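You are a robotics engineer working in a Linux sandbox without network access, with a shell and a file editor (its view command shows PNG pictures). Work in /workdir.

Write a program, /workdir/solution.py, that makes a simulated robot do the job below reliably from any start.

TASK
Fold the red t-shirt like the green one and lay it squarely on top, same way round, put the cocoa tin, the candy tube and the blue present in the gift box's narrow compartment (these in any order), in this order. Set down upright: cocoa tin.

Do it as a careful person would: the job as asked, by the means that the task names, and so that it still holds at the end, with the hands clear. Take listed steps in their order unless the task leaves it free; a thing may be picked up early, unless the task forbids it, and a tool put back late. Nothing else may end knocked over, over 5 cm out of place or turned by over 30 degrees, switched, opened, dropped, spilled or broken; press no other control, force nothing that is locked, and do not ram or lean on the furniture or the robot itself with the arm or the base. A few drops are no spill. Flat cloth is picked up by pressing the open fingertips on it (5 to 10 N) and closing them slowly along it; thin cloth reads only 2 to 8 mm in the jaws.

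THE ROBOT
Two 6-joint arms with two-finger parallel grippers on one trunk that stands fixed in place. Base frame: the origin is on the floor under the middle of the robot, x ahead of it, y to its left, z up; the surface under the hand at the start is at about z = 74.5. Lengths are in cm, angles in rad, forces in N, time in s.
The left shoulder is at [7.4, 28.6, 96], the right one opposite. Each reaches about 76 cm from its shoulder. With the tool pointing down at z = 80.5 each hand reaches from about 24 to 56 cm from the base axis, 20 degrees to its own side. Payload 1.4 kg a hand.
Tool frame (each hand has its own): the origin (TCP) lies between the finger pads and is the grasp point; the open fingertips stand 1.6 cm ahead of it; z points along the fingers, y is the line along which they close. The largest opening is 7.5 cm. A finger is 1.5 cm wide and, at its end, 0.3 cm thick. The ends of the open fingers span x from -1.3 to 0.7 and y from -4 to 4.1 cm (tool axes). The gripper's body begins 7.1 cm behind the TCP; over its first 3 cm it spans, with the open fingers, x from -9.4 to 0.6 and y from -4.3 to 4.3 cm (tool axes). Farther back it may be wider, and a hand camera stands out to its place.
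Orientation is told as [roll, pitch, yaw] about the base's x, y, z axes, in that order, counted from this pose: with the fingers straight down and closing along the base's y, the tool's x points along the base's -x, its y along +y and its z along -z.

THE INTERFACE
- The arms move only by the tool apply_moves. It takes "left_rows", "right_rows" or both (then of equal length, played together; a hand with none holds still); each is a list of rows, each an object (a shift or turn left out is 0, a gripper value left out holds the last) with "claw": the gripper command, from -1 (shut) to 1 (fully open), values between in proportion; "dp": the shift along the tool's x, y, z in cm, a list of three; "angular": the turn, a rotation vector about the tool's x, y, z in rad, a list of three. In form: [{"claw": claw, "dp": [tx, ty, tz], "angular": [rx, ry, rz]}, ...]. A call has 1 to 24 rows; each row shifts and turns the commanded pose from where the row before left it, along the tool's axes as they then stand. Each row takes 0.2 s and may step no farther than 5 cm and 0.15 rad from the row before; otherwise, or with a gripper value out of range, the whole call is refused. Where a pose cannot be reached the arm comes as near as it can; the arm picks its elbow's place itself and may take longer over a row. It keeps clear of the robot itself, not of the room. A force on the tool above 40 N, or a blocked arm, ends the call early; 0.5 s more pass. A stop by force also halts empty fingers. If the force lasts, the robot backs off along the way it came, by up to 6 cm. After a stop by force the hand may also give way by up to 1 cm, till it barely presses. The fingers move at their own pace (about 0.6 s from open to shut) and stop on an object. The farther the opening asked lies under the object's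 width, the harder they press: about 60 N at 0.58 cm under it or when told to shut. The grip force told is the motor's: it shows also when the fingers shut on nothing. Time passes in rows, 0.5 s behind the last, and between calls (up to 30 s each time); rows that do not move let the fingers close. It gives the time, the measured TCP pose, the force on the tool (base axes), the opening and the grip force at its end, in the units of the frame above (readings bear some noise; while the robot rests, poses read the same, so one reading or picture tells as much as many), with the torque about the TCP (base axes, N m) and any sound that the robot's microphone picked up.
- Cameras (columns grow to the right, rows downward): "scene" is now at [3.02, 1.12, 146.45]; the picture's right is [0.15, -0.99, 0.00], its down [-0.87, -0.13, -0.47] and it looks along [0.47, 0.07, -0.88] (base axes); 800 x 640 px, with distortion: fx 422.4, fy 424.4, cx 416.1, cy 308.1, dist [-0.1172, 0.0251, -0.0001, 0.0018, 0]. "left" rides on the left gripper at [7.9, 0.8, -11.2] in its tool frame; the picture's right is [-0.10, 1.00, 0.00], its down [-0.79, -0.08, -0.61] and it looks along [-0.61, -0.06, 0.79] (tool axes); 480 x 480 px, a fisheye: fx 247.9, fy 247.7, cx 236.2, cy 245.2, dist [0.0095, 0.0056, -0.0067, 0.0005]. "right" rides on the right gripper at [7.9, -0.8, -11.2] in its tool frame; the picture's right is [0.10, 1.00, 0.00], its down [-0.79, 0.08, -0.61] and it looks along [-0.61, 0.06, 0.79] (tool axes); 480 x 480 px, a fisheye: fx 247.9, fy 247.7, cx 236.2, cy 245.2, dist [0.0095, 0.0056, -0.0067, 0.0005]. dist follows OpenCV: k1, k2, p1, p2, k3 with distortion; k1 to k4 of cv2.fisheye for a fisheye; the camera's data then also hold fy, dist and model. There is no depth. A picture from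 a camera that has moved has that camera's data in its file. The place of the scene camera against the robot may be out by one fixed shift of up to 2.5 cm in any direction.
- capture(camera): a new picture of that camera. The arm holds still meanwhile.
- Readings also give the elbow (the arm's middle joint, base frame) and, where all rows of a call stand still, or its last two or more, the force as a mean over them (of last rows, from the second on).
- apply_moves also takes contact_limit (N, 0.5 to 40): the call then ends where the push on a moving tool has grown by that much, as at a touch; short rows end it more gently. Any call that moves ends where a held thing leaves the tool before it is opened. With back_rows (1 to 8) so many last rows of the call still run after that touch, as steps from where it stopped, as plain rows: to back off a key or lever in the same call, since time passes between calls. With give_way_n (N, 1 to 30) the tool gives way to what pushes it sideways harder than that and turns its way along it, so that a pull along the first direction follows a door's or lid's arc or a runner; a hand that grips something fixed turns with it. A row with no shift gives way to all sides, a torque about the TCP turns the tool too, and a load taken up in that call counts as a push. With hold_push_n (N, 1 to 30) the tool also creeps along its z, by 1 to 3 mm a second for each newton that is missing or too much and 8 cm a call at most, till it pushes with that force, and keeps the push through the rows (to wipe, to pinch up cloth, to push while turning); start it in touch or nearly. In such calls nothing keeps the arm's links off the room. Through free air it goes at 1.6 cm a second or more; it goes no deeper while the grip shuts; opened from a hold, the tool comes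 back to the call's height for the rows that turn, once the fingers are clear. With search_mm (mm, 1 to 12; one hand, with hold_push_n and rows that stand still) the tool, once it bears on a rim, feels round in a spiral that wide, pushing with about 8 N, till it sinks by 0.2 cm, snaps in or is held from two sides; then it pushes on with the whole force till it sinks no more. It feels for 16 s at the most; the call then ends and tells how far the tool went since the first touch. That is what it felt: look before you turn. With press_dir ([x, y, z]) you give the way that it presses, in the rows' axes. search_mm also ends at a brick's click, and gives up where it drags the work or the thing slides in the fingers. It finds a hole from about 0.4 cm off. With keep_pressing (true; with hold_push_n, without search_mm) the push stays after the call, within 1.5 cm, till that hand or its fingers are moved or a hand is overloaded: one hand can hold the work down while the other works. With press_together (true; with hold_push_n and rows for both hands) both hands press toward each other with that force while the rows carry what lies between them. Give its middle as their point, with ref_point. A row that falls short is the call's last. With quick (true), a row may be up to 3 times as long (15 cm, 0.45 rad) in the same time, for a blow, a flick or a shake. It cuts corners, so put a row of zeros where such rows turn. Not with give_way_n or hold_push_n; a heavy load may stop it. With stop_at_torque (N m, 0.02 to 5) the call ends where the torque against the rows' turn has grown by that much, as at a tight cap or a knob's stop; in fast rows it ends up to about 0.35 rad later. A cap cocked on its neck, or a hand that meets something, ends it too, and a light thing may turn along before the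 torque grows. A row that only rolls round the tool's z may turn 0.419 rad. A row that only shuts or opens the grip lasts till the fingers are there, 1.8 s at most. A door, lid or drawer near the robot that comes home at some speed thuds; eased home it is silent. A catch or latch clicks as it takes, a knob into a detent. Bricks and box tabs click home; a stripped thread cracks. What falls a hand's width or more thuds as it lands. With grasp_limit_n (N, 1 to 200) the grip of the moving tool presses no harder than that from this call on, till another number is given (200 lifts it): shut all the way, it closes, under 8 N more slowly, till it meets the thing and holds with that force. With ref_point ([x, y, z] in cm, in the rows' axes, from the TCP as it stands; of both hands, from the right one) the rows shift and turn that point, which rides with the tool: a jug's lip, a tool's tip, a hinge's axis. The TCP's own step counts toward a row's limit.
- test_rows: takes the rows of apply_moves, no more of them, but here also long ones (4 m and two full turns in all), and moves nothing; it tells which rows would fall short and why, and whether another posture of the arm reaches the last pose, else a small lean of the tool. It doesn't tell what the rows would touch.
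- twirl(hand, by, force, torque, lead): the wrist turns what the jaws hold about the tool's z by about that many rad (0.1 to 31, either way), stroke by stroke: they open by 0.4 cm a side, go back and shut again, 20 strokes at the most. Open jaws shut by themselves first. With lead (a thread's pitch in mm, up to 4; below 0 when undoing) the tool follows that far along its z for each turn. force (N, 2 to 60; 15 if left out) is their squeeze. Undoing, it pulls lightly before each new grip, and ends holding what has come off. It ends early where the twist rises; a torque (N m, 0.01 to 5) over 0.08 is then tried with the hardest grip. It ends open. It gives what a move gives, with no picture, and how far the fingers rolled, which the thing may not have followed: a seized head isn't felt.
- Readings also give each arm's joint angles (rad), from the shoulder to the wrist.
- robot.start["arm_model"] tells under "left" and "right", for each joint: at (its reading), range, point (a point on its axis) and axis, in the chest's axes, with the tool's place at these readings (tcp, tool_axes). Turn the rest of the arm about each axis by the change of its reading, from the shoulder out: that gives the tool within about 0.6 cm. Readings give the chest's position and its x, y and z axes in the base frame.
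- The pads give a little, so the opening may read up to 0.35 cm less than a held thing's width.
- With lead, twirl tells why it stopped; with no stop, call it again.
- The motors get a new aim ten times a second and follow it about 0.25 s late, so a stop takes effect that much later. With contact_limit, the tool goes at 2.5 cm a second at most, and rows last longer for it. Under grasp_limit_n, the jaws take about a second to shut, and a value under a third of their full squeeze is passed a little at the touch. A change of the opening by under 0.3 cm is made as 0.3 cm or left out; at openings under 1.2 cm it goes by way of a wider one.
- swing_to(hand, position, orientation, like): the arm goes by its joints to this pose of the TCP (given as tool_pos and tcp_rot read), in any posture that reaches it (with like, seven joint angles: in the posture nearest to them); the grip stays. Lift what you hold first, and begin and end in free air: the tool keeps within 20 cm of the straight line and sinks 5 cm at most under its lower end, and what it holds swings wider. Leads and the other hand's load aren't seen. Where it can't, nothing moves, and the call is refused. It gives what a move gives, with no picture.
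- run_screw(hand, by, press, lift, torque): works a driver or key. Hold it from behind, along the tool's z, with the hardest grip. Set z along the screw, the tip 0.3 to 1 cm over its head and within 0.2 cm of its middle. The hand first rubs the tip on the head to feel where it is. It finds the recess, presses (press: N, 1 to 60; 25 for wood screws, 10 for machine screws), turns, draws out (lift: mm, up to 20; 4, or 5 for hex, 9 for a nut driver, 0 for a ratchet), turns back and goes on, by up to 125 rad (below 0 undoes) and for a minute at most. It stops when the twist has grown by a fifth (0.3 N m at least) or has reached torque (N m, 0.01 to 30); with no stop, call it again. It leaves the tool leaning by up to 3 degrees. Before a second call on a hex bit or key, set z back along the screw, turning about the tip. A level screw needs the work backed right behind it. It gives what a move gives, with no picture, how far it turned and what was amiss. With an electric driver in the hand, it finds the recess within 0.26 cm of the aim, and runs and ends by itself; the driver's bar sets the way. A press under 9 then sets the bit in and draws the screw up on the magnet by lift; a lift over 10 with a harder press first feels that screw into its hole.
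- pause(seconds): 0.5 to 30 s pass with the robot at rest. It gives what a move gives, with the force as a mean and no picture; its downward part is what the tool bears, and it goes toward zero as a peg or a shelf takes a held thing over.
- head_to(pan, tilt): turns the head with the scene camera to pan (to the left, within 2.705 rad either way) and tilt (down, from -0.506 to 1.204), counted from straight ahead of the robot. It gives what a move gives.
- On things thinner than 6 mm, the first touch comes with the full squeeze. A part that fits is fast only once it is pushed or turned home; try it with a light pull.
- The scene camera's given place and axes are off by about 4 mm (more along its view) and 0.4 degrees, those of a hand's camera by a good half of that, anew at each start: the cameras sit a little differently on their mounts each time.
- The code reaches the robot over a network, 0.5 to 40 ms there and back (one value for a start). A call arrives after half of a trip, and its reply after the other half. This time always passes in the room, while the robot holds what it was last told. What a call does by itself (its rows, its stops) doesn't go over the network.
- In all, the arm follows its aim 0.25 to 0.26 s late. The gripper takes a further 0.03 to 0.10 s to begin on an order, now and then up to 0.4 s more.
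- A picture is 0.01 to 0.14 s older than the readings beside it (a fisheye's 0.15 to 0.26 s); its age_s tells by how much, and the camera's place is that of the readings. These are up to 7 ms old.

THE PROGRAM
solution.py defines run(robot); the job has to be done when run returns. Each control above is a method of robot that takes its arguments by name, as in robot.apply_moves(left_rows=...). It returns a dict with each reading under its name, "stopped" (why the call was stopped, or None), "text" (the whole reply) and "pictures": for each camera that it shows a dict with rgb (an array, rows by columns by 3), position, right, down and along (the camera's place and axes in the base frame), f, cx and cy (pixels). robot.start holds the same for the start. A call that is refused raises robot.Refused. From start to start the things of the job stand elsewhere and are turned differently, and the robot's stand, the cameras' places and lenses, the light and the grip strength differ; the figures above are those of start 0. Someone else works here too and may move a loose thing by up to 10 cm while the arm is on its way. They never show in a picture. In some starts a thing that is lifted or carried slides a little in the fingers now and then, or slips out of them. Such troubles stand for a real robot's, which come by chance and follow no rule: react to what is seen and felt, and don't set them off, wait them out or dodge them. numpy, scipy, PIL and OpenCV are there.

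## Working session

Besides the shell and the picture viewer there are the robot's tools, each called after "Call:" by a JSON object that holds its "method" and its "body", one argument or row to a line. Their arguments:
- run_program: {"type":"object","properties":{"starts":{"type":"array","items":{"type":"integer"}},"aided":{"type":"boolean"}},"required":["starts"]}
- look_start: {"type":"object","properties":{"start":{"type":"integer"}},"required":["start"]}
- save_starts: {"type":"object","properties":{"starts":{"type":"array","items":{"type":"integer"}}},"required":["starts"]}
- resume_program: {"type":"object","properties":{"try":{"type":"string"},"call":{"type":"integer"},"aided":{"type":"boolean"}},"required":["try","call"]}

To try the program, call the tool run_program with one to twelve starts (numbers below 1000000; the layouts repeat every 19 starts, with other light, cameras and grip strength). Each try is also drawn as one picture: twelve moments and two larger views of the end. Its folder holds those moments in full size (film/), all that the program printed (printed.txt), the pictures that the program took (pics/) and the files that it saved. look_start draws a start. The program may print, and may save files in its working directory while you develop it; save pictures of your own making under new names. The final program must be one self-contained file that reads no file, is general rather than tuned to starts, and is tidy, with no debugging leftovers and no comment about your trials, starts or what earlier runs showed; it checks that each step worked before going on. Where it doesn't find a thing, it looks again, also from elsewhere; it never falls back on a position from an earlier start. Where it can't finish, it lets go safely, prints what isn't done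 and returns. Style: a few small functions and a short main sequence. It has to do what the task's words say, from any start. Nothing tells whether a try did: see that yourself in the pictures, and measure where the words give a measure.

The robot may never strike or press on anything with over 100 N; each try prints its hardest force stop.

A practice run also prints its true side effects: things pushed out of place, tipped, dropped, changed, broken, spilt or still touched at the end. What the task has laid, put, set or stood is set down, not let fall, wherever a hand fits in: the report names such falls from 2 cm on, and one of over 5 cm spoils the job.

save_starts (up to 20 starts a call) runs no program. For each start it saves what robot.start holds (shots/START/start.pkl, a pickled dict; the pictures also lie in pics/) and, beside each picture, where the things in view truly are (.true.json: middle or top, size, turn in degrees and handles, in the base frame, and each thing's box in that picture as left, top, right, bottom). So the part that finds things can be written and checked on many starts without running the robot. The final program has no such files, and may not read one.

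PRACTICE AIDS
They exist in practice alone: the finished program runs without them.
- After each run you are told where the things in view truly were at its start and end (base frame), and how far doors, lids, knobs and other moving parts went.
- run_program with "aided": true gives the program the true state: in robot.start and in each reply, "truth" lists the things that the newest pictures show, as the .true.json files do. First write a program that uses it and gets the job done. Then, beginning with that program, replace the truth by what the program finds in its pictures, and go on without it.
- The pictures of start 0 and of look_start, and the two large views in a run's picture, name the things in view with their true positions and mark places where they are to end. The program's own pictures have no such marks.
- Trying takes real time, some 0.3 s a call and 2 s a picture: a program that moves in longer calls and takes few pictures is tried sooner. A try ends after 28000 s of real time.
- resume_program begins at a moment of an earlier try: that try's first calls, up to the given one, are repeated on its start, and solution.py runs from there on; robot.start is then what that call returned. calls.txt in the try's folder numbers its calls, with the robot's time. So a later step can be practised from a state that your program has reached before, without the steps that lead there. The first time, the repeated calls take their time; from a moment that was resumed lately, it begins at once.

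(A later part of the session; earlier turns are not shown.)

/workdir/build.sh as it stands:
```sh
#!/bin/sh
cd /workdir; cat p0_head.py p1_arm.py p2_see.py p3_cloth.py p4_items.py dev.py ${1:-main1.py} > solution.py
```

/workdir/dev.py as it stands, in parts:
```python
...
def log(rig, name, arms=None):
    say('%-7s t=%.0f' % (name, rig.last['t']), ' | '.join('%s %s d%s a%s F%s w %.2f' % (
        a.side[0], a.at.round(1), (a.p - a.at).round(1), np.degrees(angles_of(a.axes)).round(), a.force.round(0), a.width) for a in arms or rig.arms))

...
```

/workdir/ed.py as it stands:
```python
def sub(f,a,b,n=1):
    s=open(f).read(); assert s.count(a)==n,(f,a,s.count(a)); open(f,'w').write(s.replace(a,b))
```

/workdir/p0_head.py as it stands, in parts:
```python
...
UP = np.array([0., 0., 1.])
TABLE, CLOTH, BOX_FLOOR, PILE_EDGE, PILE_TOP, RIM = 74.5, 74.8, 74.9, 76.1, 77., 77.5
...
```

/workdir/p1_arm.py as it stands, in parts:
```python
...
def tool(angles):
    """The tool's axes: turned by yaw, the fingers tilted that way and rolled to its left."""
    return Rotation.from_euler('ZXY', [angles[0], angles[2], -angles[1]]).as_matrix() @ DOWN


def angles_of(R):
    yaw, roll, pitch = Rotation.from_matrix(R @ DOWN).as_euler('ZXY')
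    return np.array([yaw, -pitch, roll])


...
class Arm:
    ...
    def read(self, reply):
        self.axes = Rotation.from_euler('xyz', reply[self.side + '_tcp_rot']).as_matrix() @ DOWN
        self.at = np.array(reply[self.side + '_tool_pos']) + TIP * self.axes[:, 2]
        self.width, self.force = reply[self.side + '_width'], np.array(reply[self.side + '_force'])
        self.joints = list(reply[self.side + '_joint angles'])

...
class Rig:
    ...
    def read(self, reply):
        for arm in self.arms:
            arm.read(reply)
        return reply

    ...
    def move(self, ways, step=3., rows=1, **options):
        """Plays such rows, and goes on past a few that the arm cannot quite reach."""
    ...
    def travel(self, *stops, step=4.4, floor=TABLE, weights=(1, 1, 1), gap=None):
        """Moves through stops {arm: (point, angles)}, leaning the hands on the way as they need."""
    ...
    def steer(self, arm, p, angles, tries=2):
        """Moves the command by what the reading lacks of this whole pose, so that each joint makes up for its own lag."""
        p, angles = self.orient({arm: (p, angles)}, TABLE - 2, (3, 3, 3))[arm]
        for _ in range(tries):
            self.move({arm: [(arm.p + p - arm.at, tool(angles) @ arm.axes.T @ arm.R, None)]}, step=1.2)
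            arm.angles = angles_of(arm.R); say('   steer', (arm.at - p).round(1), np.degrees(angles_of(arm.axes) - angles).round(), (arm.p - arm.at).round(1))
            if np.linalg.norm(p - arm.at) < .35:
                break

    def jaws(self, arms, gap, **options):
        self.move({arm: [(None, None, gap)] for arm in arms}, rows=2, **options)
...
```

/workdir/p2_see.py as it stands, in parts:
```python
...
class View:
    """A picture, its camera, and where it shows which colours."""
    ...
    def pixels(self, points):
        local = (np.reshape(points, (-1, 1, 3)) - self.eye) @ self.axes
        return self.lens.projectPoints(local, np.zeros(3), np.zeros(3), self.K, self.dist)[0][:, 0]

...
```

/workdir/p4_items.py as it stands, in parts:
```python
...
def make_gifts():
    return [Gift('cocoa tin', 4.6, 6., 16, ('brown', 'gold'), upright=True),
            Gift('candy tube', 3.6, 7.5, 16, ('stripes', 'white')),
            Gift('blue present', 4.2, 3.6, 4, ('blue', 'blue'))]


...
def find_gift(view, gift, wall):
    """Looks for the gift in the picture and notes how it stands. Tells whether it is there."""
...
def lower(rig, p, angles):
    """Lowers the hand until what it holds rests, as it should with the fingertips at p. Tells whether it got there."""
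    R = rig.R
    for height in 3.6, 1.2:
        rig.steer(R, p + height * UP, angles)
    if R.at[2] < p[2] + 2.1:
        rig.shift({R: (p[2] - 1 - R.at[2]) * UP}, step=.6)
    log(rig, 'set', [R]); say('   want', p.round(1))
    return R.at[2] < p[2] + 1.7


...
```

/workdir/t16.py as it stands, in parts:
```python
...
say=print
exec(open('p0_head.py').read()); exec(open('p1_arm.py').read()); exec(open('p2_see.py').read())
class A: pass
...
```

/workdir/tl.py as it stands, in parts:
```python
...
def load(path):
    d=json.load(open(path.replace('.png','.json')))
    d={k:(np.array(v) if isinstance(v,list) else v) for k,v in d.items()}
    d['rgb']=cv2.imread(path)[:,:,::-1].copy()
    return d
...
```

Call:
{"method": "run_program", "body": {
  "starts": [60,59,52,48,65,58,61,56,31,49,73,28],
  "aided": true
}}

```text
start 60: the program ran to its end; ended at 116 s after 77 calls; force stops 0; side effects: none; picture: runs/040_start60/film.png
truly, at the start (base frame, cm): red t-shirt middle [54.9, 36.4, 74.7], its own corners (two of the hem, then the upper outer ends) [[33.8, 17.2, 74.7], [30.0, 50.3, 74.7], [63.5, 62.7, 74.8], [69.2, 12.6, 74.8]], the middle of its top edge [75.1, 38.7, 74.7], 100% lying open; cocoa tin middle [51.3, -30.1, 77.5], turned 14.0 degrees; gift box's narrow compartment top [59.5, -9.4, 74.9], turned -91.0 degrees; candy tube middle [27.5, -27.6, 78.2], turned -157.0 degrees; blue present middle [37.7, -34.1, 76.3], turned -26.0 degrees; folded green t-shirt middle [41.4, -9.1, 75.9], turned -91.0 degrees; flat gift box middle [46.3, -9.2, 76.0], turned -91.0 degrees
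truly, at the end (base frame, cm): red t-shirt middle [54.9, 36.4, 74.7], its own corners (two of the hem, then the upper outer ends) [[33.8, 17.2, 74.7], [30.0, 50.3, 74.7], [63.5, 62.7, 74.8], [69.2, 12.6, 74.8]], the middle of its top edge [75.1, 38.7, 74.7], 100% lying open; cocoa tin middle [59.2, -3.4, 77.9], turned 23.0 degrees; gift box's narrow compartment top [59.5, -9.4, 74.9], turned -91.0 degrees; candy tube middle [59.2, -10.0, 78.6], turned -95.0 degrees; blue present middle [60.0, -16.5, 76.7], turned -5.0 degrees; folded green t-shirt middle [41.4, -9.1, 75.9], turned -91.0 degrees
[]

start 59: the program ran to its end; ended at 114 s after 74 calls; force stops 0; side effects: none; picture: runs/040_start59/film.png
truly, at the start (base frame, cm): red t-shirt middle [47.9, 26.8, 74.7], its own corners (two of the hem, then the upper outer ends) [[25.9, 8.7, 74.7], [23.7, 42.0, 74.7], [57.7, 52.8, 74.8], [61.0, 2.4, 74.8]], the middle of its top edge [68.1, 28.1, 74.7], 100% lying open; cocoa tin middle [24.4, -34.9, 77.5], turned 16.0 degrees; gift box's narrow compartment top [62.3, -16.7, 74.9], turned -92.0 degrees; candy tube middle [46.5, -33.8, 78.2], turned -74.0 degrees; blue present middle [40.3, -40.6, 76.3], turned -173.0 degrees; folded green t-shirt middle [44.1, -16.1, 75.9], turned -93.0 degrees; flat gift box middle [49.0, -16.2, 76.0], turned -92.0 degrees
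truly, at the end (base frame, cm): red t-shirt middle [47.9, 26.8, 74.7], its own corners (two of the hem, then the upper outer ends) [[25.9, 8.7, 74.7], [23.7, 42.0, 74.7], [57.7, 52.8, 74.8], [61.0, 2.4, 74.8]], the middle of its top edge [68.1, 28.1, 74.7], 100% lying open; cocoa tin middle [62.1, -17.1, 77.9], turned 87.0 degrees; gift box's narrow compartment top [62.3, -16.7, 74.9], turned -92.0 degrees; candy tube middle [62.5, -10.8, 78.6], turned -70.0 degrees; blue present middle [62.2, -23.8, 76.7], turned 176.0 degrees; folded green t-shirt middle [44.1, -16.1, 75.9], turned -93.0 degrees
[]

start 52: the program ran to its end; ended at 122 s after 74 calls; force stops 0; side effects: none; picture: runs/040_start52/film.png
truly, at the start (base frame, cm): red t-shirt middle [54.1, 32.3, 74.7], its own corners (two of the hem, then the upper outer ends) [[30.1, 16.9, 74.7], [31.9, 50.1, 74.7], [66.9, 56.8, 74.8], [64.2, 6.4, 74.8]], the middle of its top edge [74.4, 31.2, 74.7], 100% lying open; cocoa tin middle [53.6, -35.0, 77.5], turned 94.0 degrees; gift box's narrow compartment top [68.0, -10.5, 74.9], turned -83.0 degrees; candy tube middle [29.4, -20.3, 78.2], turned 56.0 degrees; blue present middle [31.1, -31.9, 76.3], turned -124.0 degrees; folded green t-shirt middle [50.0, -12.7, 75.9], turned -84.0 degrees; flat gift box middle [54.9, -12.1, 76.0], turned -83.0 degrees
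truly, at the end (base frame, cm): red t-shirt middle [54.1, 32.3, 74.7], its own corners (two of the hem, then the upper outer ends) [[30.1, 16.9, 74.7], [31.9, 50.1, 74.7], [66.9, 56.8, 74.8], [64.2, 6.4, 74.8]], the middle of its top edge [74.4, 31.2, 74.7], 100% lying open; cocoa tin middle [67.0, -11.8, 77.9], turned 107.0 degrees; gift box's narrow compartment top [68.0, -10.5, 74.9], turned -83.0 degrees; candy tube middle [66.6, -4.7, 78.6], turned 0.0 degrees; blue present middle [69.4, -17.9, 76.7], turned -63.0 degrees
[]

start 48: the program ran to its end; ended at 190 s after 139 calls; force stops 0; side effects: none; picture: runs/040_start48/film.png
truly, at the start (base frame, cm): red t-shirt middle [45.0, 30.3, 74.7], its own corners (two of the hem, then the upper outer ends) [[21.3, 14.4, 74.7], [22.5, 47.7, 74.7], [57.4, 55.1, 74.8], [55.6, 4.7, 74.8]], the middle of its top edge [65.3, 29.6, 74.7], 100% lying open; cocoa tin middle [21.1, -32.1, 77.5], turned 86.0 degrees; gift box's narrow compartment top [48.3, -9.9, 74.9], turned -89.0 degrees; candy tube middle [37.9, -28.5, 78.2], turned 172.0 degrees; blue present middle [46.2, -35.1, 76.3], turned -108.0 degrees; folded green t-shirt middle [30.1, -10.2, 75.9], turned -90.0 degrees; flat gift box middle [35.0, -10.1, 76.0], turned -89.0 degrees
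truly, at the end (base frame, cm): red t-shirt middle [45.0, 30.3, 74.7], its own corners (two of the hem, then the upper outer ends) [[21.3, 14.4, 74.7], [22.5, 47.7, 74.7], [57.4, 55.1, 74.8], [55.6, 4.7, 74.8]], the middle of its top edge [65.3, 29.6, 74.7], 100% lying open; cocoa tin middle [49.0, -10.3, 77.9], turned 74.0 degrees; gift box's narrow compartment top [48.3, -9.9, 74.9], turned -89.0 degrees; candy tube middle [47.7, -3.7, 78.6], turned 169.0 degrees; blue present middle [48.6, -17.4, 76.7], turned -92.0 degrees; folded green t-shirt middle [30.1, -10.2, 75.9], turned -90.0 degrees; flat gift box middle [35.0, -10.1, 76.0], turned -89.0 degrees
[]

start 65: the program ran to its end; ended at 138 s after 98 calls; force stops 0; side effects: none; picture: runs/040_start65/film.png
truly, at the start (base frame, cm): red t-shirt middle [46.8, 29.0, 74.7], its own corners (two of the hem, then the upper outer ends) [[24.1, 11.7, 74.7], [23.2, 45.0, 74.7], [57.6, 54.6, 74.8], [59.0, 4.1, 74.8]], the middle of its top edge [67.1, 29.6, 74.7], 100% lying open; cocoa tin middle [47.7, -40.4, 77.5], turned -120.0 degrees; gift box's narrow compartment top [61.8, -12.8, 74.9], turned -73.0 degrees; candy tube middle [25.7, -38.3, 78.2], turned 20.0 degrees; blue present middle [40.2, -39.4, 76.3], turned -79.0 degrees; folded green t-shirt middle [44.4, -18.1, 75.9], turned -74.0 degrees; flat gift box middle [49.1, -16.6, 76.0], turned -73.0 degrees
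truly, at the end (base frame, cm): red t-shirt middle [46.8, 29.0, 74.7], its own corners (two of the hem, then the upper outer ends) [[24.1, 11.7, 74.7], [23.2, 45.0, 74.7], [57.6, 54.6, 74.8], [59.0, 4.1, 74.8]], the middle of its top edge [67.1, 29.6, 74.7], 100% lying open; cocoa tin middle [60.0, -7.1, 77.9], turned -85.0 degrees; gift box's narrow compartment top [61.8, -12.8, 74.9], turned -73.0 degrees; candy tube middle [62.7, -13.2, 78.6], turned 97.0 degrees; blue present middle [64.8, -19.9, 76.7], turned -73.0 degrees; folded green t-shirt middle [44.4, -18.1, 75.9], turned -74.0 degrees; flat gift box middle [49.1, -16.6, 76.0], turned -73.0 degrees
[]

start 58: the program ran to its end; ended at 113 s after 73 calls; force stops 0; side effects: none; picture: runs/040_start58/film.png
truly, at the start (base frame, cm): red t-shirt middle [48.6, 35.6, 74.7], its own corners (two of the hem, then the upper outer ends) [[23.9, 21.3, 74.7], [27.2, 54.5, 74.7], [62.5, 59.6, 74.8], [57.6, 9.4, 74.8]], the middle of its top edge [68.8, 33.7, 74.7], 100% lying open; cocoa tin middle [33.6, -35.4, 77.5], turned -82.0 degrees; gift box's narrow compartment top [59.4, -17.8, 74.9], turned -92.0 degrees; candy tube middle [23.4, -30.9, 78.2], turned -173.0 degrees; blue present middle [43.1, -35.5, 76.3], turned 79.0 degrees; folded green t-shirt middle [41.3, -17.3, 75.9], turned -92.0 degrees; flat gift box middle [46.2, -17.4, 76.0], turned -92.0 degrees
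truly, at the end (base frame, cm): red t-shirt middle [48.6, 35.6, 74.7], its own corners (two of the hem, then the upper outer ends) [[23.9, 21.3, 74.7], [27.2, 54.5, 74.7], [62.5, 59.6, 74.8], [57.6, 9.4, 74.8]], the middle of its top edge [68.8, 33.7, 74.7], 100% lying open; cocoa tin middle [59.0, -11.7, 77.9], turned -54.0 degrees; gift box's narrow compartment top [59.4, -17.8, 74.9], turned -92.0 degrees; candy tube middle [59.4, -18.2, 78.6], turned -83.0 degrees; blue present middle [59.4, -25.6, 76.7], turned 87.0 degrees; folded green t-shirt middle [41.3, -17.3, 75.9], turned -92.0 degrees; flat gift box middle [46.2, -17.4, 76.0], turned -92.0 degrees
[]

start 61: the program ran to its end; ended at 107 s after 73 calls; force stops 0; side effects: none; picture: runs/040_start61/film.png
truly, at the start (base frame, cm): red t-shirt middle [50.6, 29.2, 74.7], its own corners (two of the hem, then the upper outer ends) [[24.0, 18.9, 74.7], [32.3, 51.1, 74.7], [68.0, 50.8, 74.8], [55.4, 2.0, 74.8]], the middle of its top edge [70.2, 24.2, 74.7], 100% lying open; cocoa tin middle [32.0, -35.2, 77.5], turned -40.0 degrees; gift box's narrow compartment top [57.0, -12.5, 74.9], turned -83.0 degrees; candy tube middle [55.7, -35.7, 78.2], turned 23.0 degrees; blue present middle [40.7, -33.5, 76.3], turned 26.0 degrees; folded green t-shirt middle [39.0, -14.7, 75.9], turned -84.0 degrees; flat gift box middle [43.9, -14.0, 76.0], turned -83.0 degrees
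truly, at the end (base frame, cm): red t-shirt middle [50.6, 29.2, 74.7], its own corners (two of the hem, then the upper outer ends) [[24.0, 18.9, 74.7], [32.3, 51.1, 74.7], [68.0, 50.8, 74.8], [55.4, 2.0, 74.8]], the middle of its top edge [70.2, 24.2, 74.7], 100% lying open; cocoa tin middle [56.8, -13.6, 77.9], turned -11.0 degrees; gift box's narrow compartment top [57.0, -12.5, 74.9], turned -83.0 degrees; candy tube middle [56.0, -6.7, 78.6], turned 35.0 degrees; blue present middle [58.3, -20.3, 76.7], turned 4.0 degrees; folded green t-shirt middle [39.0, -14.7, 75.9], turned -84.0 degrees; flat gift box middle [43.9, -14.0, 76.0], turned -83.0 degrees
[]

start 56: the program ran to its end; ended at 136 s after 92 calls; force stops 0; side effects: none; picture: runs/040_start56/film.png
truly, at the start (base frame, cm): red t-shirt middle [56.5, 22.1, 74.7], its own corners (two of the hem, then the upper outer ends) [[31.6, 8.2, 74.7], [35.4, 41.3, 74.7], [70.8, 45.9, 74.8], [65.1, -4.2, 74.8]], the middle of its top edge [76.7, 19.8, 74.7], 100% lying open; cocoa tin middle [42.4, -45.2, 77.5], turned -66.0 degrees; gift box's narrow compartment top [67.9, -18.0, 74.9], turned -84.0 degrees; candy tube middle [50.0, -49.2, 78.2], turned -130.0 degrees; blue present middle [54.8, -41.1, 76.3], turned -81.0 degrees; folded green t-shirt middle [49.9, -20.0, 75.9], turned -84.0 degrees; flat gift box middle [54.7, -19.4, 76.0], turned -84.0 degrees
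truly, at the end (base frame, cm): red t-shirt middle [56.5, 22.1, 74.7], its own corners (two of the hem, then the upper outer ends) [[31.6, 8.2, 74.7], [35.4, 41.3, 74.7], [70.8, 45.9, 74.8], [65.1, -4.2, 74.8]], the middle of its top edge [76.7, 19.8, 74.7], 100% lying open; cocoa tin middle [67.0, -19.4, 77.9], turned -52.0 degrees; gift box's narrow compartment top [67.8, -18.0, 74.9], turned -84.0 degrees; candy tube middle [67.0, -12.3, 78.6], turned -72.0 degrees; blue present middle [69.0, -25.6, 76.7], turned -64.0 degrees; folded green t-shirt middle [49.8, -20.0, 75.9], turned -84.0 degrees; flat gift box middle [54.6, -19.4, 76.0], turned -84.0 degrees; door middle [-5.0, 83.4, 99.9], turned to 0.0 degrees (shut 0.0, open 100.0)
truly, parts that move: door turns from 0 (shut) to 100 (open) degrees: 0 at the start, 0 to 0 on the way, 0 at the end
['cocoa tin']

start 31: the program ran to its end; ended at 117 s after 76 calls; force stops 0; side effects: none; picture: runs/040_start31/film.png
truly, at the start (base frame, cm): red t-shirt middle [57.6, 34.0, 74.7], its own corners (two of the hem, then the upper outer ends) [[33.2, 19.3, 74.7], [35.8, 52.5, 74.7], [71.0, 58.3, 74.8], [67.1, 8.0, 74.8]], the middle of its top edge [77.8, 32.5, 74.7], 100% lying open; cocoa tin middle [33.1, -38.5, 77.5], turned 88.0 degrees; gift box's narrow compartment top [66.2, -15.6, 74.9], turned -79.0 degrees; candy tube middle [39.5, -41.2, 78.2], turned 111.0 degrees; blue present middle [53.7, -40.6, 76.3], turned 122.0 degrees; folded green t-shirt middle [48.4, -19.1, 75.9], turned -79.0 degrees; flat gift box middle [53.2, -18.1, 76.0], turned -79.0 degrees
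truly, at the end (base frame, cm): red t-shirt middle [57.6, 34.0, 74.7], its own corners (two of the hem, then the upper outer ends) [[33.2, 19.3, 74.7], [35.8, 52.5, 74.7], [71.0, 58.3, 74.8], [67.1, 8.0, 74.8]], the middle of its top edge [77.8, 32.5, 74.7], 100% lying open; cocoa tin middle [65.3, -16.6, 77.9], turned 124.0 degrees; gift box's narrow compartment top [66.1, -15.6, 74.9], turned -79.0 degrees; candy tube middle [65.4, -9.2, 78.6], turned 139.0 degrees; blue present middle [67.7, -22.6, 76.7], turned -146.0 degrees; folded green t-shirt middle [48.3, -19.1, 75.9], turned -80.0 degrees
[]

start 49: the program ran to its end; ended at 140 s after 97 calls; force stops 0; side effects: none; picture: runs/040_start49/film.png
truly, at the start (base frame, cm): red t-shirt middle [47.8, 33.8, 74.7], its own corners (two of the hem, then the upper outer ends) [[23.4, 19.2, 74.7], [26.1, 52.3, 74.7], [61.3, 58.0, 74.8], [57.2, 7.8, 74.8]], the middle of its top edge [68.0, 32.2, 74.7], 100% lying open; cocoa tin middle [25.0, -34.4, 77.5], turned 103.0 degrees; gift box's narrow compartment top [56.3, -12.6, 74.9], turned -97.0 degrees; candy tube middle [32.9, -34.2, 78.2], turned -83.0 degrees; blue present middle [53.6, -36.7, 76.3], turned -22.0 degrees; folded green t-shirt middle [38.3, -10.5, 75.9], turned -97.0 degrees; flat gift box middle [43.2, -11.0, 76.0], turned -97.0 degrees
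truly, at the end (base frame, cm): red t-shirt middle [47.8, 33.8, 74.7], its own corners (two of the hem, then the upper outer ends) [[23.4, 19.2, 74.7], [26.1, 52.3, 74.7], [61.3, 58.0, 74.8], [57.2, 7.8, 74.8]], the middle of its top edge [68.0, 32.2, 74.7], 100% lying open; cocoa tin middle [55.9, -13.5, 77.9], turned 163.0 degrees; gift box's narrow compartment top [56.3, -12.6, 74.9], turned -97.0 degrees; candy tube middle [55.2, -7.0, 78.6], turned -62.0 degrees; blue present middle [55.3, -20.4, 76.7], turned -8.0 degrees; folded green t-shirt middle [38.3, -10.5, 75.9], turned -97.0 degrees; flat gift box middle [43.2, -11.0, 76.0], turned -97.0 degrees
[]

start 73: the program ran to its end; ended at 130 s after 89 calls; force stops 0; side effects: none; picture: runs/040_start73/film.png
truly, at the start (base frame, cm): red t-shirt middle [53.6, 21.2, 74.7], its own corners (two of the hem, then the upper outer ends) [[32.2, 2.3, 74.7], [28.9, 35.4, 74.7], [62.5, 47.4, 74.8], [67.5, -2.8, 74.8]], the middle of its top edge [73.8, 23.2, 74.7], 100% lying open; cocoa tin middle [33.8, -44.0, 77.5], turned 58.0 degrees; gift box's narrow compartment top [65.6, -24.5, 74.9], turned -104.0 degrees; candy tube middle [56.2, -45.7, 78.2], turned -141.0 degrees; blue present middle [43.4, -45.0, 76.3], turned -163.0 degrees; folded green t-shirt middle [47.9, -20.2, 75.9], turned -104.0 degrees; flat gift box middle [52.7, -21.4, 76.0], turned -104.0 degrees
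truly, at the end (base frame, cm): red t-shirt middle [53.6, 21.2, 74.7], its own corners (two of the hem, then the upper outer ends) [[32.2, 2.3, 74.7], [28.9, 35.4, 74.7], [62.5, 47.4, 74.8], [67.5, -2.8, 74.8]], the middle of its top edge [73.8, 23.2, 74.7], 100% lying open; cocoa tin middle [64.9, -25.3, 77.9], turned 75.0 degrees; gift box's narrow compartment top [65.6, -24.5, 74.9], turned -104.0 degrees; candy tube middle [66.6, -18.7, 78.6], turned -137.0 degrees; blue present middle [63.9, -31.9, 76.7], turned -103.0 degrees; folded green t-shirt middle [47.9, -20.2, 75.9], turned -104.0 degrees
[]

start 28: the program ran to its end; ended at 111 s after 74 calls; force stops 0; side effects: none; picture: runs/040_start28/film.png
truly, at the start (base frame, cm): red t-shirt middle [52.1, 31.6, 74.7], its own corners (two of the hem, then the upper outer ends) [[31.5, 11.9, 74.7], [26.9, 44.9, 74.7], [60.0, 58.1, 74.8], [66.9, 8.2, 74.8]], the middle of its top edge [72.2, 34.4, 74.7], 100% lying open; cocoa tin middle [33.7, -32.9, 77.5], turned -52.0 degrees; gift box's narrow compartment top [64.0, -11.3, 74.9], turned -95.0 degrees; candy tube middle [54.4, -32.6, 78.2], turned 80.0 degrees; blue present middle [47.0, -31.7, 76.3], turned 43.0 degrees; folded green t-shirt middle [45.9, -9.7, 75.9], turned -96.0 degrees; flat gift box middle [50.8, -10.1, 76.0], turned -95.0 degrees
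truly, at the end (base frame, cm): red t-shirt middle [52.1, 31.6, 74.7], its own corners (two of the hem, then the upper outer ends) [[31.5, 11.9, 74.7], [26.9, 44.9, 74.7], [60.0, 58.1, 74.8], [66.9, 8.2, 74.8]], the middle of its top edge [72.2, 34.4, 74.7], 100% lying open; cocoa tin middle [63.6, -12.4, 77.9], turned -21.0 degrees; gift box's narrow compartment top [63.9, -11.3, 74.9], turned -95.0 degrees; candy tube middle [63.5, -6.1, 78.6], turned 98.0 degrees; blue present middle [64.1, -18.5, 76.7], turned 83.0 degrees
[]
```

```bash
cd /workdir; cat > gsum.py <<'E'
import sys,glob,re,numpy as np
res=[];dz=[]
for d in sorted(glob.glob(f'runs/{sys.argv[1]}_*'),key=lambda d:int(d.split('start')[1])):
    L=open(d+'/log.txt').read().splitlines(); L=L[[i for i,l in enumerate(L) if l.startswith('TRUE END')][0]:]; s=''
    for i,l in enumerate(L):
        if l.startswith('plan'): s+=' | '+l.split()[2][:4]+' '+l.split()[3]
        if l.startswith(('grip','set')):
            at=np.array(re.search(r'r \[(.*?)\]',l)[1].split(),float); w=np.array(re.search(r'\[(.*?)\]',L[i+1])[1].split(),float)
            s+=' %s(%.1f %.1f %.1f)'%(l[0],*(at-w))
        if l.startswith('RETRY set'): s+=' AGAIN'
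        if l.startswith('RETRY  '): s+=' !'+L[i+1][-32:]
        if l.startswith('LAPSE') and 'left the tool' not in l: s+=' LAPSE'
    print(d[14:],s)
E
python gsum.py 040; sed -n '/^TRUE END/,$p' runs/040_start56/log.txt | tail -32 | cut -c1-150
```

```text
28  | pres 1.3 g(0.2 0.1 0.2) s(0.7 0.2 0.8) | tube 0.9 g(0.2 -0.2 0.1) s(0.4 0.1 -0.4) | tin 0.8 g(0.2 -0.1 0.0) s(0.3 0.1 0.1)
31  | tube 1.5 g(0.3 -0.2 0.2) s(0.6 0.0 0.4) | tin 1.6 g(0.0 0.1 -0.1) s(0.5 0.0 0.7) | pres 0.1 g(0.4 -0.1 0.2) s(0.2 0.0 0.0)
48  | tube 2.0 g(0.2 -0.1 0.0) s(0.1 0.1 -0.4) | pres 1.8 g(0.1 -0.3 -0.1) s(0.2 0.2 -0.4) | tin 0.5 !oa tin is no longer where it was | tin 1.4 LAPSE LAPSE LAPSE LAPSE LAPSE LAPSE LAPSE !a pose is out of reach | tin 0.4 LAPSE LAPSE LAPSE LAPSE LAPSE LAPSE LAPSE !a pose is out of reach | tin -0.1 LAPSE LAPSE LAPSE LAPSE LAPSE LAPSE LAPSE !a pose is out of reach | tin -0.4 g(-0.1 0.0 -0.3) s(0.4 0.2 0.3)
49  | tube 1.8 g(0.7 -0.2 0.2) s(-0.3 -0.1 -0.5) | pres 1.7 g(0.6 -0.2 0.2) !ded pose is now the measured one | tin 1.5 g(0.6 -0.2 0.2) s(0.2 0.2 -0.2) | pres 0.8 g(0.3 -0.1 0.3) s(0.7 0.2 0.4)
52  | pres 0.3 g(0.7 -0.1 0.1) s(0.8 0.3 0.7) | tube 0.0 g(0.1 0.0 -0.1) s(0.0 0.1 -0.2) | tin 0.4 g(0.2 -0.1 0.2) s(0.0 0.1 -0.7)
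56  | tube 1.4 g(0.3 -0.4 0.1) s(0.3 0.1 0.1) | tin 1.1 g(0.4 -0.2 0.3) s(0.1 0.0 -0.1) | pres 0.7 g(0.5 0.0 0.3) s(0.3 0.3 -0.2)
58  | tin 1.8 g(0.4 0.0 0.2) s(0.3 0.1 -0.3) | pres 1.8 g(0.2 -0.4 0.1) s(0.5 0.0 0.3) | tube 1.5 g(0.0 0.1 -0.1) s(0.6 0.3 0.9)
59  | pres 1.7 g(0.0 0.1 -0.1) s(0.4 0.1 -0.5) | tube 1.6 g(0.6 -0.2 0.2) s(0.3 0.0 -0.3) | tin 1.5 g(0.2 -0.2 -0.2) s(0.3 0.2 -0.1)
60  | pres 1.5 g(0.2 0.2 0.0) s(0.7 0.3 0.7) | tin 1.5 g(0.6 -0.1 0.4) s(0.6 0.3 0.2) | tube 1.6 g(0.1 -0.3 0.0) s(0.5 0.3 -0.1)
61  | tube 1.9 g(0.1 -0.2 0.2) s(0.3 0.1 -0.3) | tin 1.9 g(-0.3 -0.1 -0.2) s(0.3 0.0 -0.2) | pres 1.4 g(0.1 0.2 -0.1) s(0.1 0.1 -0.2)
65  | tin 1.8 g(0.3 -0.2 0.2) s(0.4 0.2 2.7) AGAIN s(0.9 0.3 1.6) | tube 1.7 g(0.2 -0.1 0.0) s(0.6 0.3 0.8) | pres 1.2 g(-0.2 0.1 -0.2) s(0.6 0.1 2.6) AGAIN s(0.3 0.1 2.1) AGAIN s(0.7 0.2 0.2)
73  | tube 1.5 g(0.1 -0.2 0.2) s(0.2 0.0 0.1) | tin 1.8 g(0.4 -0.3 0.2) s(0.1 0.1 2.2) AGAIN s(0.0 0.1 2.2) AGAIN s(0.6 0.1 0.8) | pres 1.4 g(-0.2 -0.2 -0.3) s(0.3 0.2 -0.3)
   want [ 69.  -18.8  78.9]
in hand 0.68 [-0.4   1.38  0.11  0.24]
   lean 8.0 [0. 0. 0.]
find cocoa tin 2.16 0.33 [ 68.1 -20.3  77.5] 0 0; 1.43 -0.02 [ 68.8 -20.6  76.8] -19 1;
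find candy tube 3.82 0.85 [ 67.3 -13.2  78.2] 0 0; 2.75 0.78 [ 65.7 -13.5  76.3] 193 1;
find blue present 2.78 0.42 [ 54.7 -42.1  76.3] 8 0; 2.74 0.43 [ 54.6 -42.2  76.2] 103 0;
plan blue present 0.7 [ 8. 40.] [26. 40.] [13.3 -7.6]
refind blue present 0.72 [0.2 0.4 0.5] 1.0
   steer [-1.1 -0.4 -0.6] [-1. -1.  1.] [ 1.   0.4 -0.1]
   steer [ 0.6 -0.2  0.4] [ 0.  1. -0.] [ 0.4  0.6 -0.5]
refind blue present 0.73 [-0.   0.3 -0.1] 0.0
   steer [-0.4  0.4 -0.3] [ 2. -0.  0.] [ 0.8  0.1 -0.2]
   steer [0.1 0.2 0.1] [1. 0. 0.] [ 0.7 -0.1 -0.3]
grip    t=100 r [ 55.7 -41.4  76.8] d[ 0.3  0.1 -0.5] a[ 9. 41. -0.] F[-4.  0.  1.] w 4.12
   want [ 55.2 -41.4  76.5]
   rise 7
fix right [ 0.3 -1.  -0.4] [-0.  3.  0.] 0.92 203
   steer [-0.3 -0.5  0. ] [-1. -1.  0.] [-0.   0.6 -1. ]
   steer [-0.  -0.2  0.2] [-0. -0. -0.] [ 0.   0.8 -1.1]
   steer [0.2 0.1 0.5] [ 0.  0. -0.] [-0.2  0.7 -1.7]
   steer [ 0.2  0.2 -0. ] [ 0.  1. -0.] [-0.3  0.5 -1.7]
set     t=111 r [ 69.8 -25.1  77.1] d[-0.4  0.4 -2.5] a[26. 41. -0.] F[-6.  0.  4.] w 4.11
   want [ 69.5 -25.4  77.3]
   lean 3.0 [0. 0. 0.]
find cocoa tin 1.67 0.09 [ 67.6 -20.5  77.4] 0 0; 1.01 -0.08 [ 70.1 -22.1  76.8] 135 1;
find candy tube 3.86 0.86 [ 67.3 -13.3  78.2] 0 0; 2.93 0.78 [ 64.1 -13.2  76.3] 181 1;
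find blue present 2.43 0.44 [ 69.4 -26.9  76.3] 29 0; 2.43 0.44 [ 69.4 -26.9  76.3] 29 0;
find cocoa tin 1.46 0.08 [ 67.2 -20.3  77.5] 0 0; 0.83 -0.26 [ 68.5 -20.8  76.7] -22 1;
find cocoa tin 2.19 0.19 [ 68.1 -20.7  77.5] 0 0; 1.45 -0.12 [ 68.9 -21.2  76.7] -22 1;
find cocoa tin 0.40 -0.06 [ 26.2 -19.7  76.8] 0 1; 0.36 -0.05 [ 27.1 -18.2  76.8] 90 1;
find cocoa tin 0.71 0.09 [ 29.2 -26.7  76.8] 106 1; 0.61 -0.01 [ 62.7 -34.3  77.5] 0 0;
find cocoa tin 0.74 -0.04 [ 43.2 -26.2  76.8] 179 1; 0.74 -0.04 [ 43.2 -26.1  76.8] 0 1;
```

```bash
cd /workdir && python - <<'E'
import glob,re,numpy as np
P=[]
for f in glob.glob('runs/040_*/log.txt'):
    L=open(f).read().splitlines()
    for i,l in enumerate(L):
        if l.startswith(('refind','fix right')) and L[i+1].startswith('   steer') and L[i+2].startswith('   steer'):
            a,b=(np.array(re.search(r'\[(.*?)\]',x)[1].split(),float) for x in L[i+1:i+3])
            if np.linalg.norm(a)>.35: P.append(np.r_[a,b])
P=np.array(P); print(len(P),P.mean(0).round(2),P.std(0).round(2)); print([np.polyfit(P[:,k],P[:,k+3],1).round(2) for k in range(3)])
E
for s in 65 73; do echo == $s; grep -B8 -A0 "RETRY set" runs/040_start$s/log.txt | cut -c1-120 | head -40; done; grep -B3 -A3 LAPSE runs/040_start48/log.txt | cut -c1-170 | head -12; ls runs/040_start56/pics | grep png | tail -9 | tr '\n' ' '; ls runs/040_start65/pics | grep right.png | tr '\n' ' '
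```

```text
85 [-0.44 -0.02 -0.33  0.03 -0.05 -0.19] [0.49 0.3  0.79 0.28 0.14 0.5 ]
[array([-0.08, -0.01]), array([ 0.04, -0.05]), array([ 0.1 , -0.15])]
== 65
in hand 0.85 [-0.56  1.22  0.15 -0.1 ]
fix right [ 0.6  0.1 -0.2] [-2.  1. -0.] 0.98 201
   steer [ 0.3 -0.3 -0.1] [-0. -1.  0.] [0.5 0.5 2.3]
   steer [-0.2 -0.2 -0.3] [-0. -1. -0.] [0.7 0.8 2.5]
   steer [0.5 0.2 1.7] [-0.  2.  0.] [0.2 0.6 0.8]
   steer [0.4 0.2 1.5] [-0.  2.  0.] [-0.2  0.4 -0.7]
set     t=39 r [60.1 -6.7 82.5] d[-0.2  0.4 -0.7] a[16. 39.  0.] F[2. 0. 0.] w 4.52
   want [59.7 -6.9 79.8]
RETRY set
--
   rise 7
fix right [ 0.3  0.4 -0.1] [-1.  1. -0.] 0.85 210
   steer [-0.3  0.  -0.3] [ 0. -1.  0.] [0.8 0.1 2.2]
   steer [-0.3  0.  -0.3] [-0. -1.  0.] [1.1 0.1 2.5]
   steer [0.4 0.1 1.5] [-0.  1. -0.] [0.6 0.  0.9]
   steer [0.6 0.1 1.4] [-0.  2. -0.] [ 0.  -0.1 -0.5]
set     t=117 r [ 64.5 -20.2  79.1] d[ 0.  -0.1 -0.5] a[16. 32. -0.] F[ 1. -0.  0.] w 4.10
   want [ 63.9 -20.3  76.5]
RETRY set
fix right [ 0.5  0.3 -0.1] [-1.  0. -1.] 0.9 210
   steer [-0.3  0.  -0.3] [ 0. -1.  0.] [0.5 0.2 1. ]
   steer [-0.3  0.  -0.7] [ 0. -1.  0.] [0.8 0.1 1.7]
   steer [0.4 0.1 1.2] [ 0.  1. -0.] [0.4 0.1 0.5]
   steer [0.4 0.1 0.9] [ 0.  1. -0.] [ 0.  -0.  -0.4]
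set     t=124 r [ 64.1 -20.1  78.7] d[ 0.  -0.  -0.4] a[16. 31. -0.] F[3. 0. 0.] w 4.10
   want [ 63.8 -20.2  76.6]
RETRY set
== 73
in hand 0.86 [-0.3   1.04  0.26  0.  ]
fix right [ 1.  -0.5  0.3] [-1.  0.  1.] 0.96 211
   steer [-0.8 -0.2 -2.9] [-0. -4. -1.] [0.8 0.2 2.3]
   steer [ 0.2 -0.   0.1] [-0.  1.  0.] [0.6 0.2 2.2]
   steer [0.3 0.  1.8] [-0.  1.  1.] [0.3 0.2 0.4]
   steer [0.1 0.  1.1] [-0.  1.  0.] [ 0.3  0.1 -0.7]
set     t=73 r [ 65.5 -25.3  81.4] d[ 0.3  0.1 -0.7] a[-14.  42.   0.] F[-1.  0.  1.] w 4.49
   want [ 65.4 -25.4  79.2]
RETRY set
in hand 0.85 [-0.27  0.98  0.21  0.  ]
fix right [ 0.9 -0.3  0.3] [-2.  0.  1.] 0.96 206
   steer [-0.8 -0.3 -2.7] [ 0. -5. -1.] [1.  0.1 2.5]
   steer [ 0.5 -0.1  0.4] [0. 1. 1.] [0.5 0.2 2.1]
   steer [-0.   0.   1.1] [0. 1. 0.] [0.6 0.2 0.9]
   steer [0.1 0.  1. ] [0. 1. 0.] [ 0.5  0.1 -0. ]
set     t=80 r [ 65.5 -25.5  81.3] d[ 0.5  0.1 -0. ] a[-14.  39.   0.] F[-1.  0. -1.] w 4.49
   want [ 65.5 -25.6  79.1]
RETRY set
refind cocoa tin 0.83 [-1.4 -1.6 -0.2] 0.0
   steer [-0.2  0.1 -0.1] [-1. -0. -0.] [-0.2 -0.1 -0.5]
refind cocoa tin 0.9 [ 0.1  0.3 -0.3] 0.0
LAPSE [('right', "row 2 (row 2: the arm would meet the robot's body; short by 0.9 cm and 0.017 rad)")]
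LAPSE [('right', "row 1 (row 1: the arm would meet the robot's body; short by 1.0 cm and 0.017 rad)")]
LAPSE [('right', "row 1 (row 1: the arm would meet the robot's body; short by 1.0 cm and 0.017 rad)")]
LAPSE [('right', "row 1 (row 1: the arm would meet the robot's body; short by 1.0 cm and 0.017 rad)")]
LAPSE [('right', "row 1 (row 1: the arm would meet the robot's body; short by 0.9 cm and 0.017 rad)")]
LAPSE [('right', "row 1 (row 1: the arm would meet the robot's body; short by 0.9 cm and 0.017 rad)")]
LAPSE [('right', "row 1 (row 1: the arm would meet the robot's body; short by 0.9 cm and 0.017 rad)")]
RETRY   t=101 r [ 22.  -37.2  80. ] d[-0.6 -0.5 -0.6] a[-104.   30.   -0.] F[-0.  1.  2.] w 7.20
a pose is out of reach
069_right.png 073_right.png 081_right.png 093_scene.png 096_scene.png 099_scene.png 102_right.png 105_right.png 109_right.png 000_right.png 011_right.png 015_right.png 024_right.png 032_right.png 041_right.png 051_right.png 054_right.png 063_right.png 079_right.png 084_right.png 092_right.png 100_right.png 108_right.png 
```

```bash
cd /workdir && python - <<'E'
from ed import sub
sub('p1_arm.py','''            self.move({arm: [(arm.p + p - arm.at, tool(angles) @ arm.axes.T @ arm.R, None)]}, step=1.2)
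            arm.angles = angles_of(arm.R); say(''','''            self.travel({arm: (arm.p + p - arm.at, angles_of(tool(angles) @ arm.axes.T @ arm.R))}, step=1.2, floor=TABLE - 5, weights=(3, 3, 3))
            say(''')
sub('p1_arm.py','''            if np.linalg.norm(p - arm.at) < .35:
                break

    def jaws''','''            if np.linalg.norm(p - arm.at) < .4 or arm.p[2] < arm.at[2] - 3:
                break

    def jaws''')
sub('p4_items.py','''    for height in 3.6, 1.2:
        rig.steer(R, p + height * UP, angles)
''','''    rig.steer(R, p + 3.6 * UP, angles)
    rig.steer(R, p + 1.2 * UP, angles, 5)
''')
E
cat > t40.py <<'E'
import sys
from tl import *
say=lambda *a:print(*a)
exec(open('p0_head.py').read()); exec(open('p1_arm.py').read()); exec(open('p2_see.py').read()); exec(open('p4_items.py').read())
ims=[]
for f in sys.argv[1:]:
    c=load(f); v=View(c); g=make_gifts()[0]; find_gift(v,g,-52)
    x,y=v.pixels([[67.5,-20,77.5]])[0].astype(int); s=np.s_[y-35:y+35,x-50:x+50]
    m=np.dstack([v.bare|v.pale,v.gold,v.brown]).astype('uint8')*255
    ims.append(np.vstack([cv2.resize(a,None,fx=5,fy=5,interpolation=0) for a in (c['rgb'][s][:,:,::-1],m[s])]))
    r,gg,b=v.colour.transpose(2,0,1)
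    for p in ([67.5,-20,80.9],[65.5,-20,78.5]):
        x,y=v.pixels([p])[0].astype(int); print((r-gg)[y,x].round(2),(gg-b)[y,x].round(2),c['rgb'][y,x],'corrected warmth',v.warmth[y,x].round(2))
cv2.imwrite('v/m.png',np.hstack(ims))
E
python t40.py runs/040_start56/pics/{093,099}_scene.png
```

```text
find cocoa tin 1.71 0.13 [ 68.4 -20.7  77.4] 0 0; 1.05 -0.24 [ 69.8 -21.2  76.8] -21 1;
0.62 1.54 [195 102  17] corrected warmth 2.16
0.76 0.74 [80 33 12] corrected warmth 1.5
find cocoa tin 2.33 0.26 [ 68.8 -21.2  77.4] 0 0; 1.54 -0.10 [ 70.  -21.5  76.7] -22 1;
0.63 1.56 [195 100  16] corrected warmth 2.19
0.83 0.86 [76 28  6] corrected warmth 1.69
```

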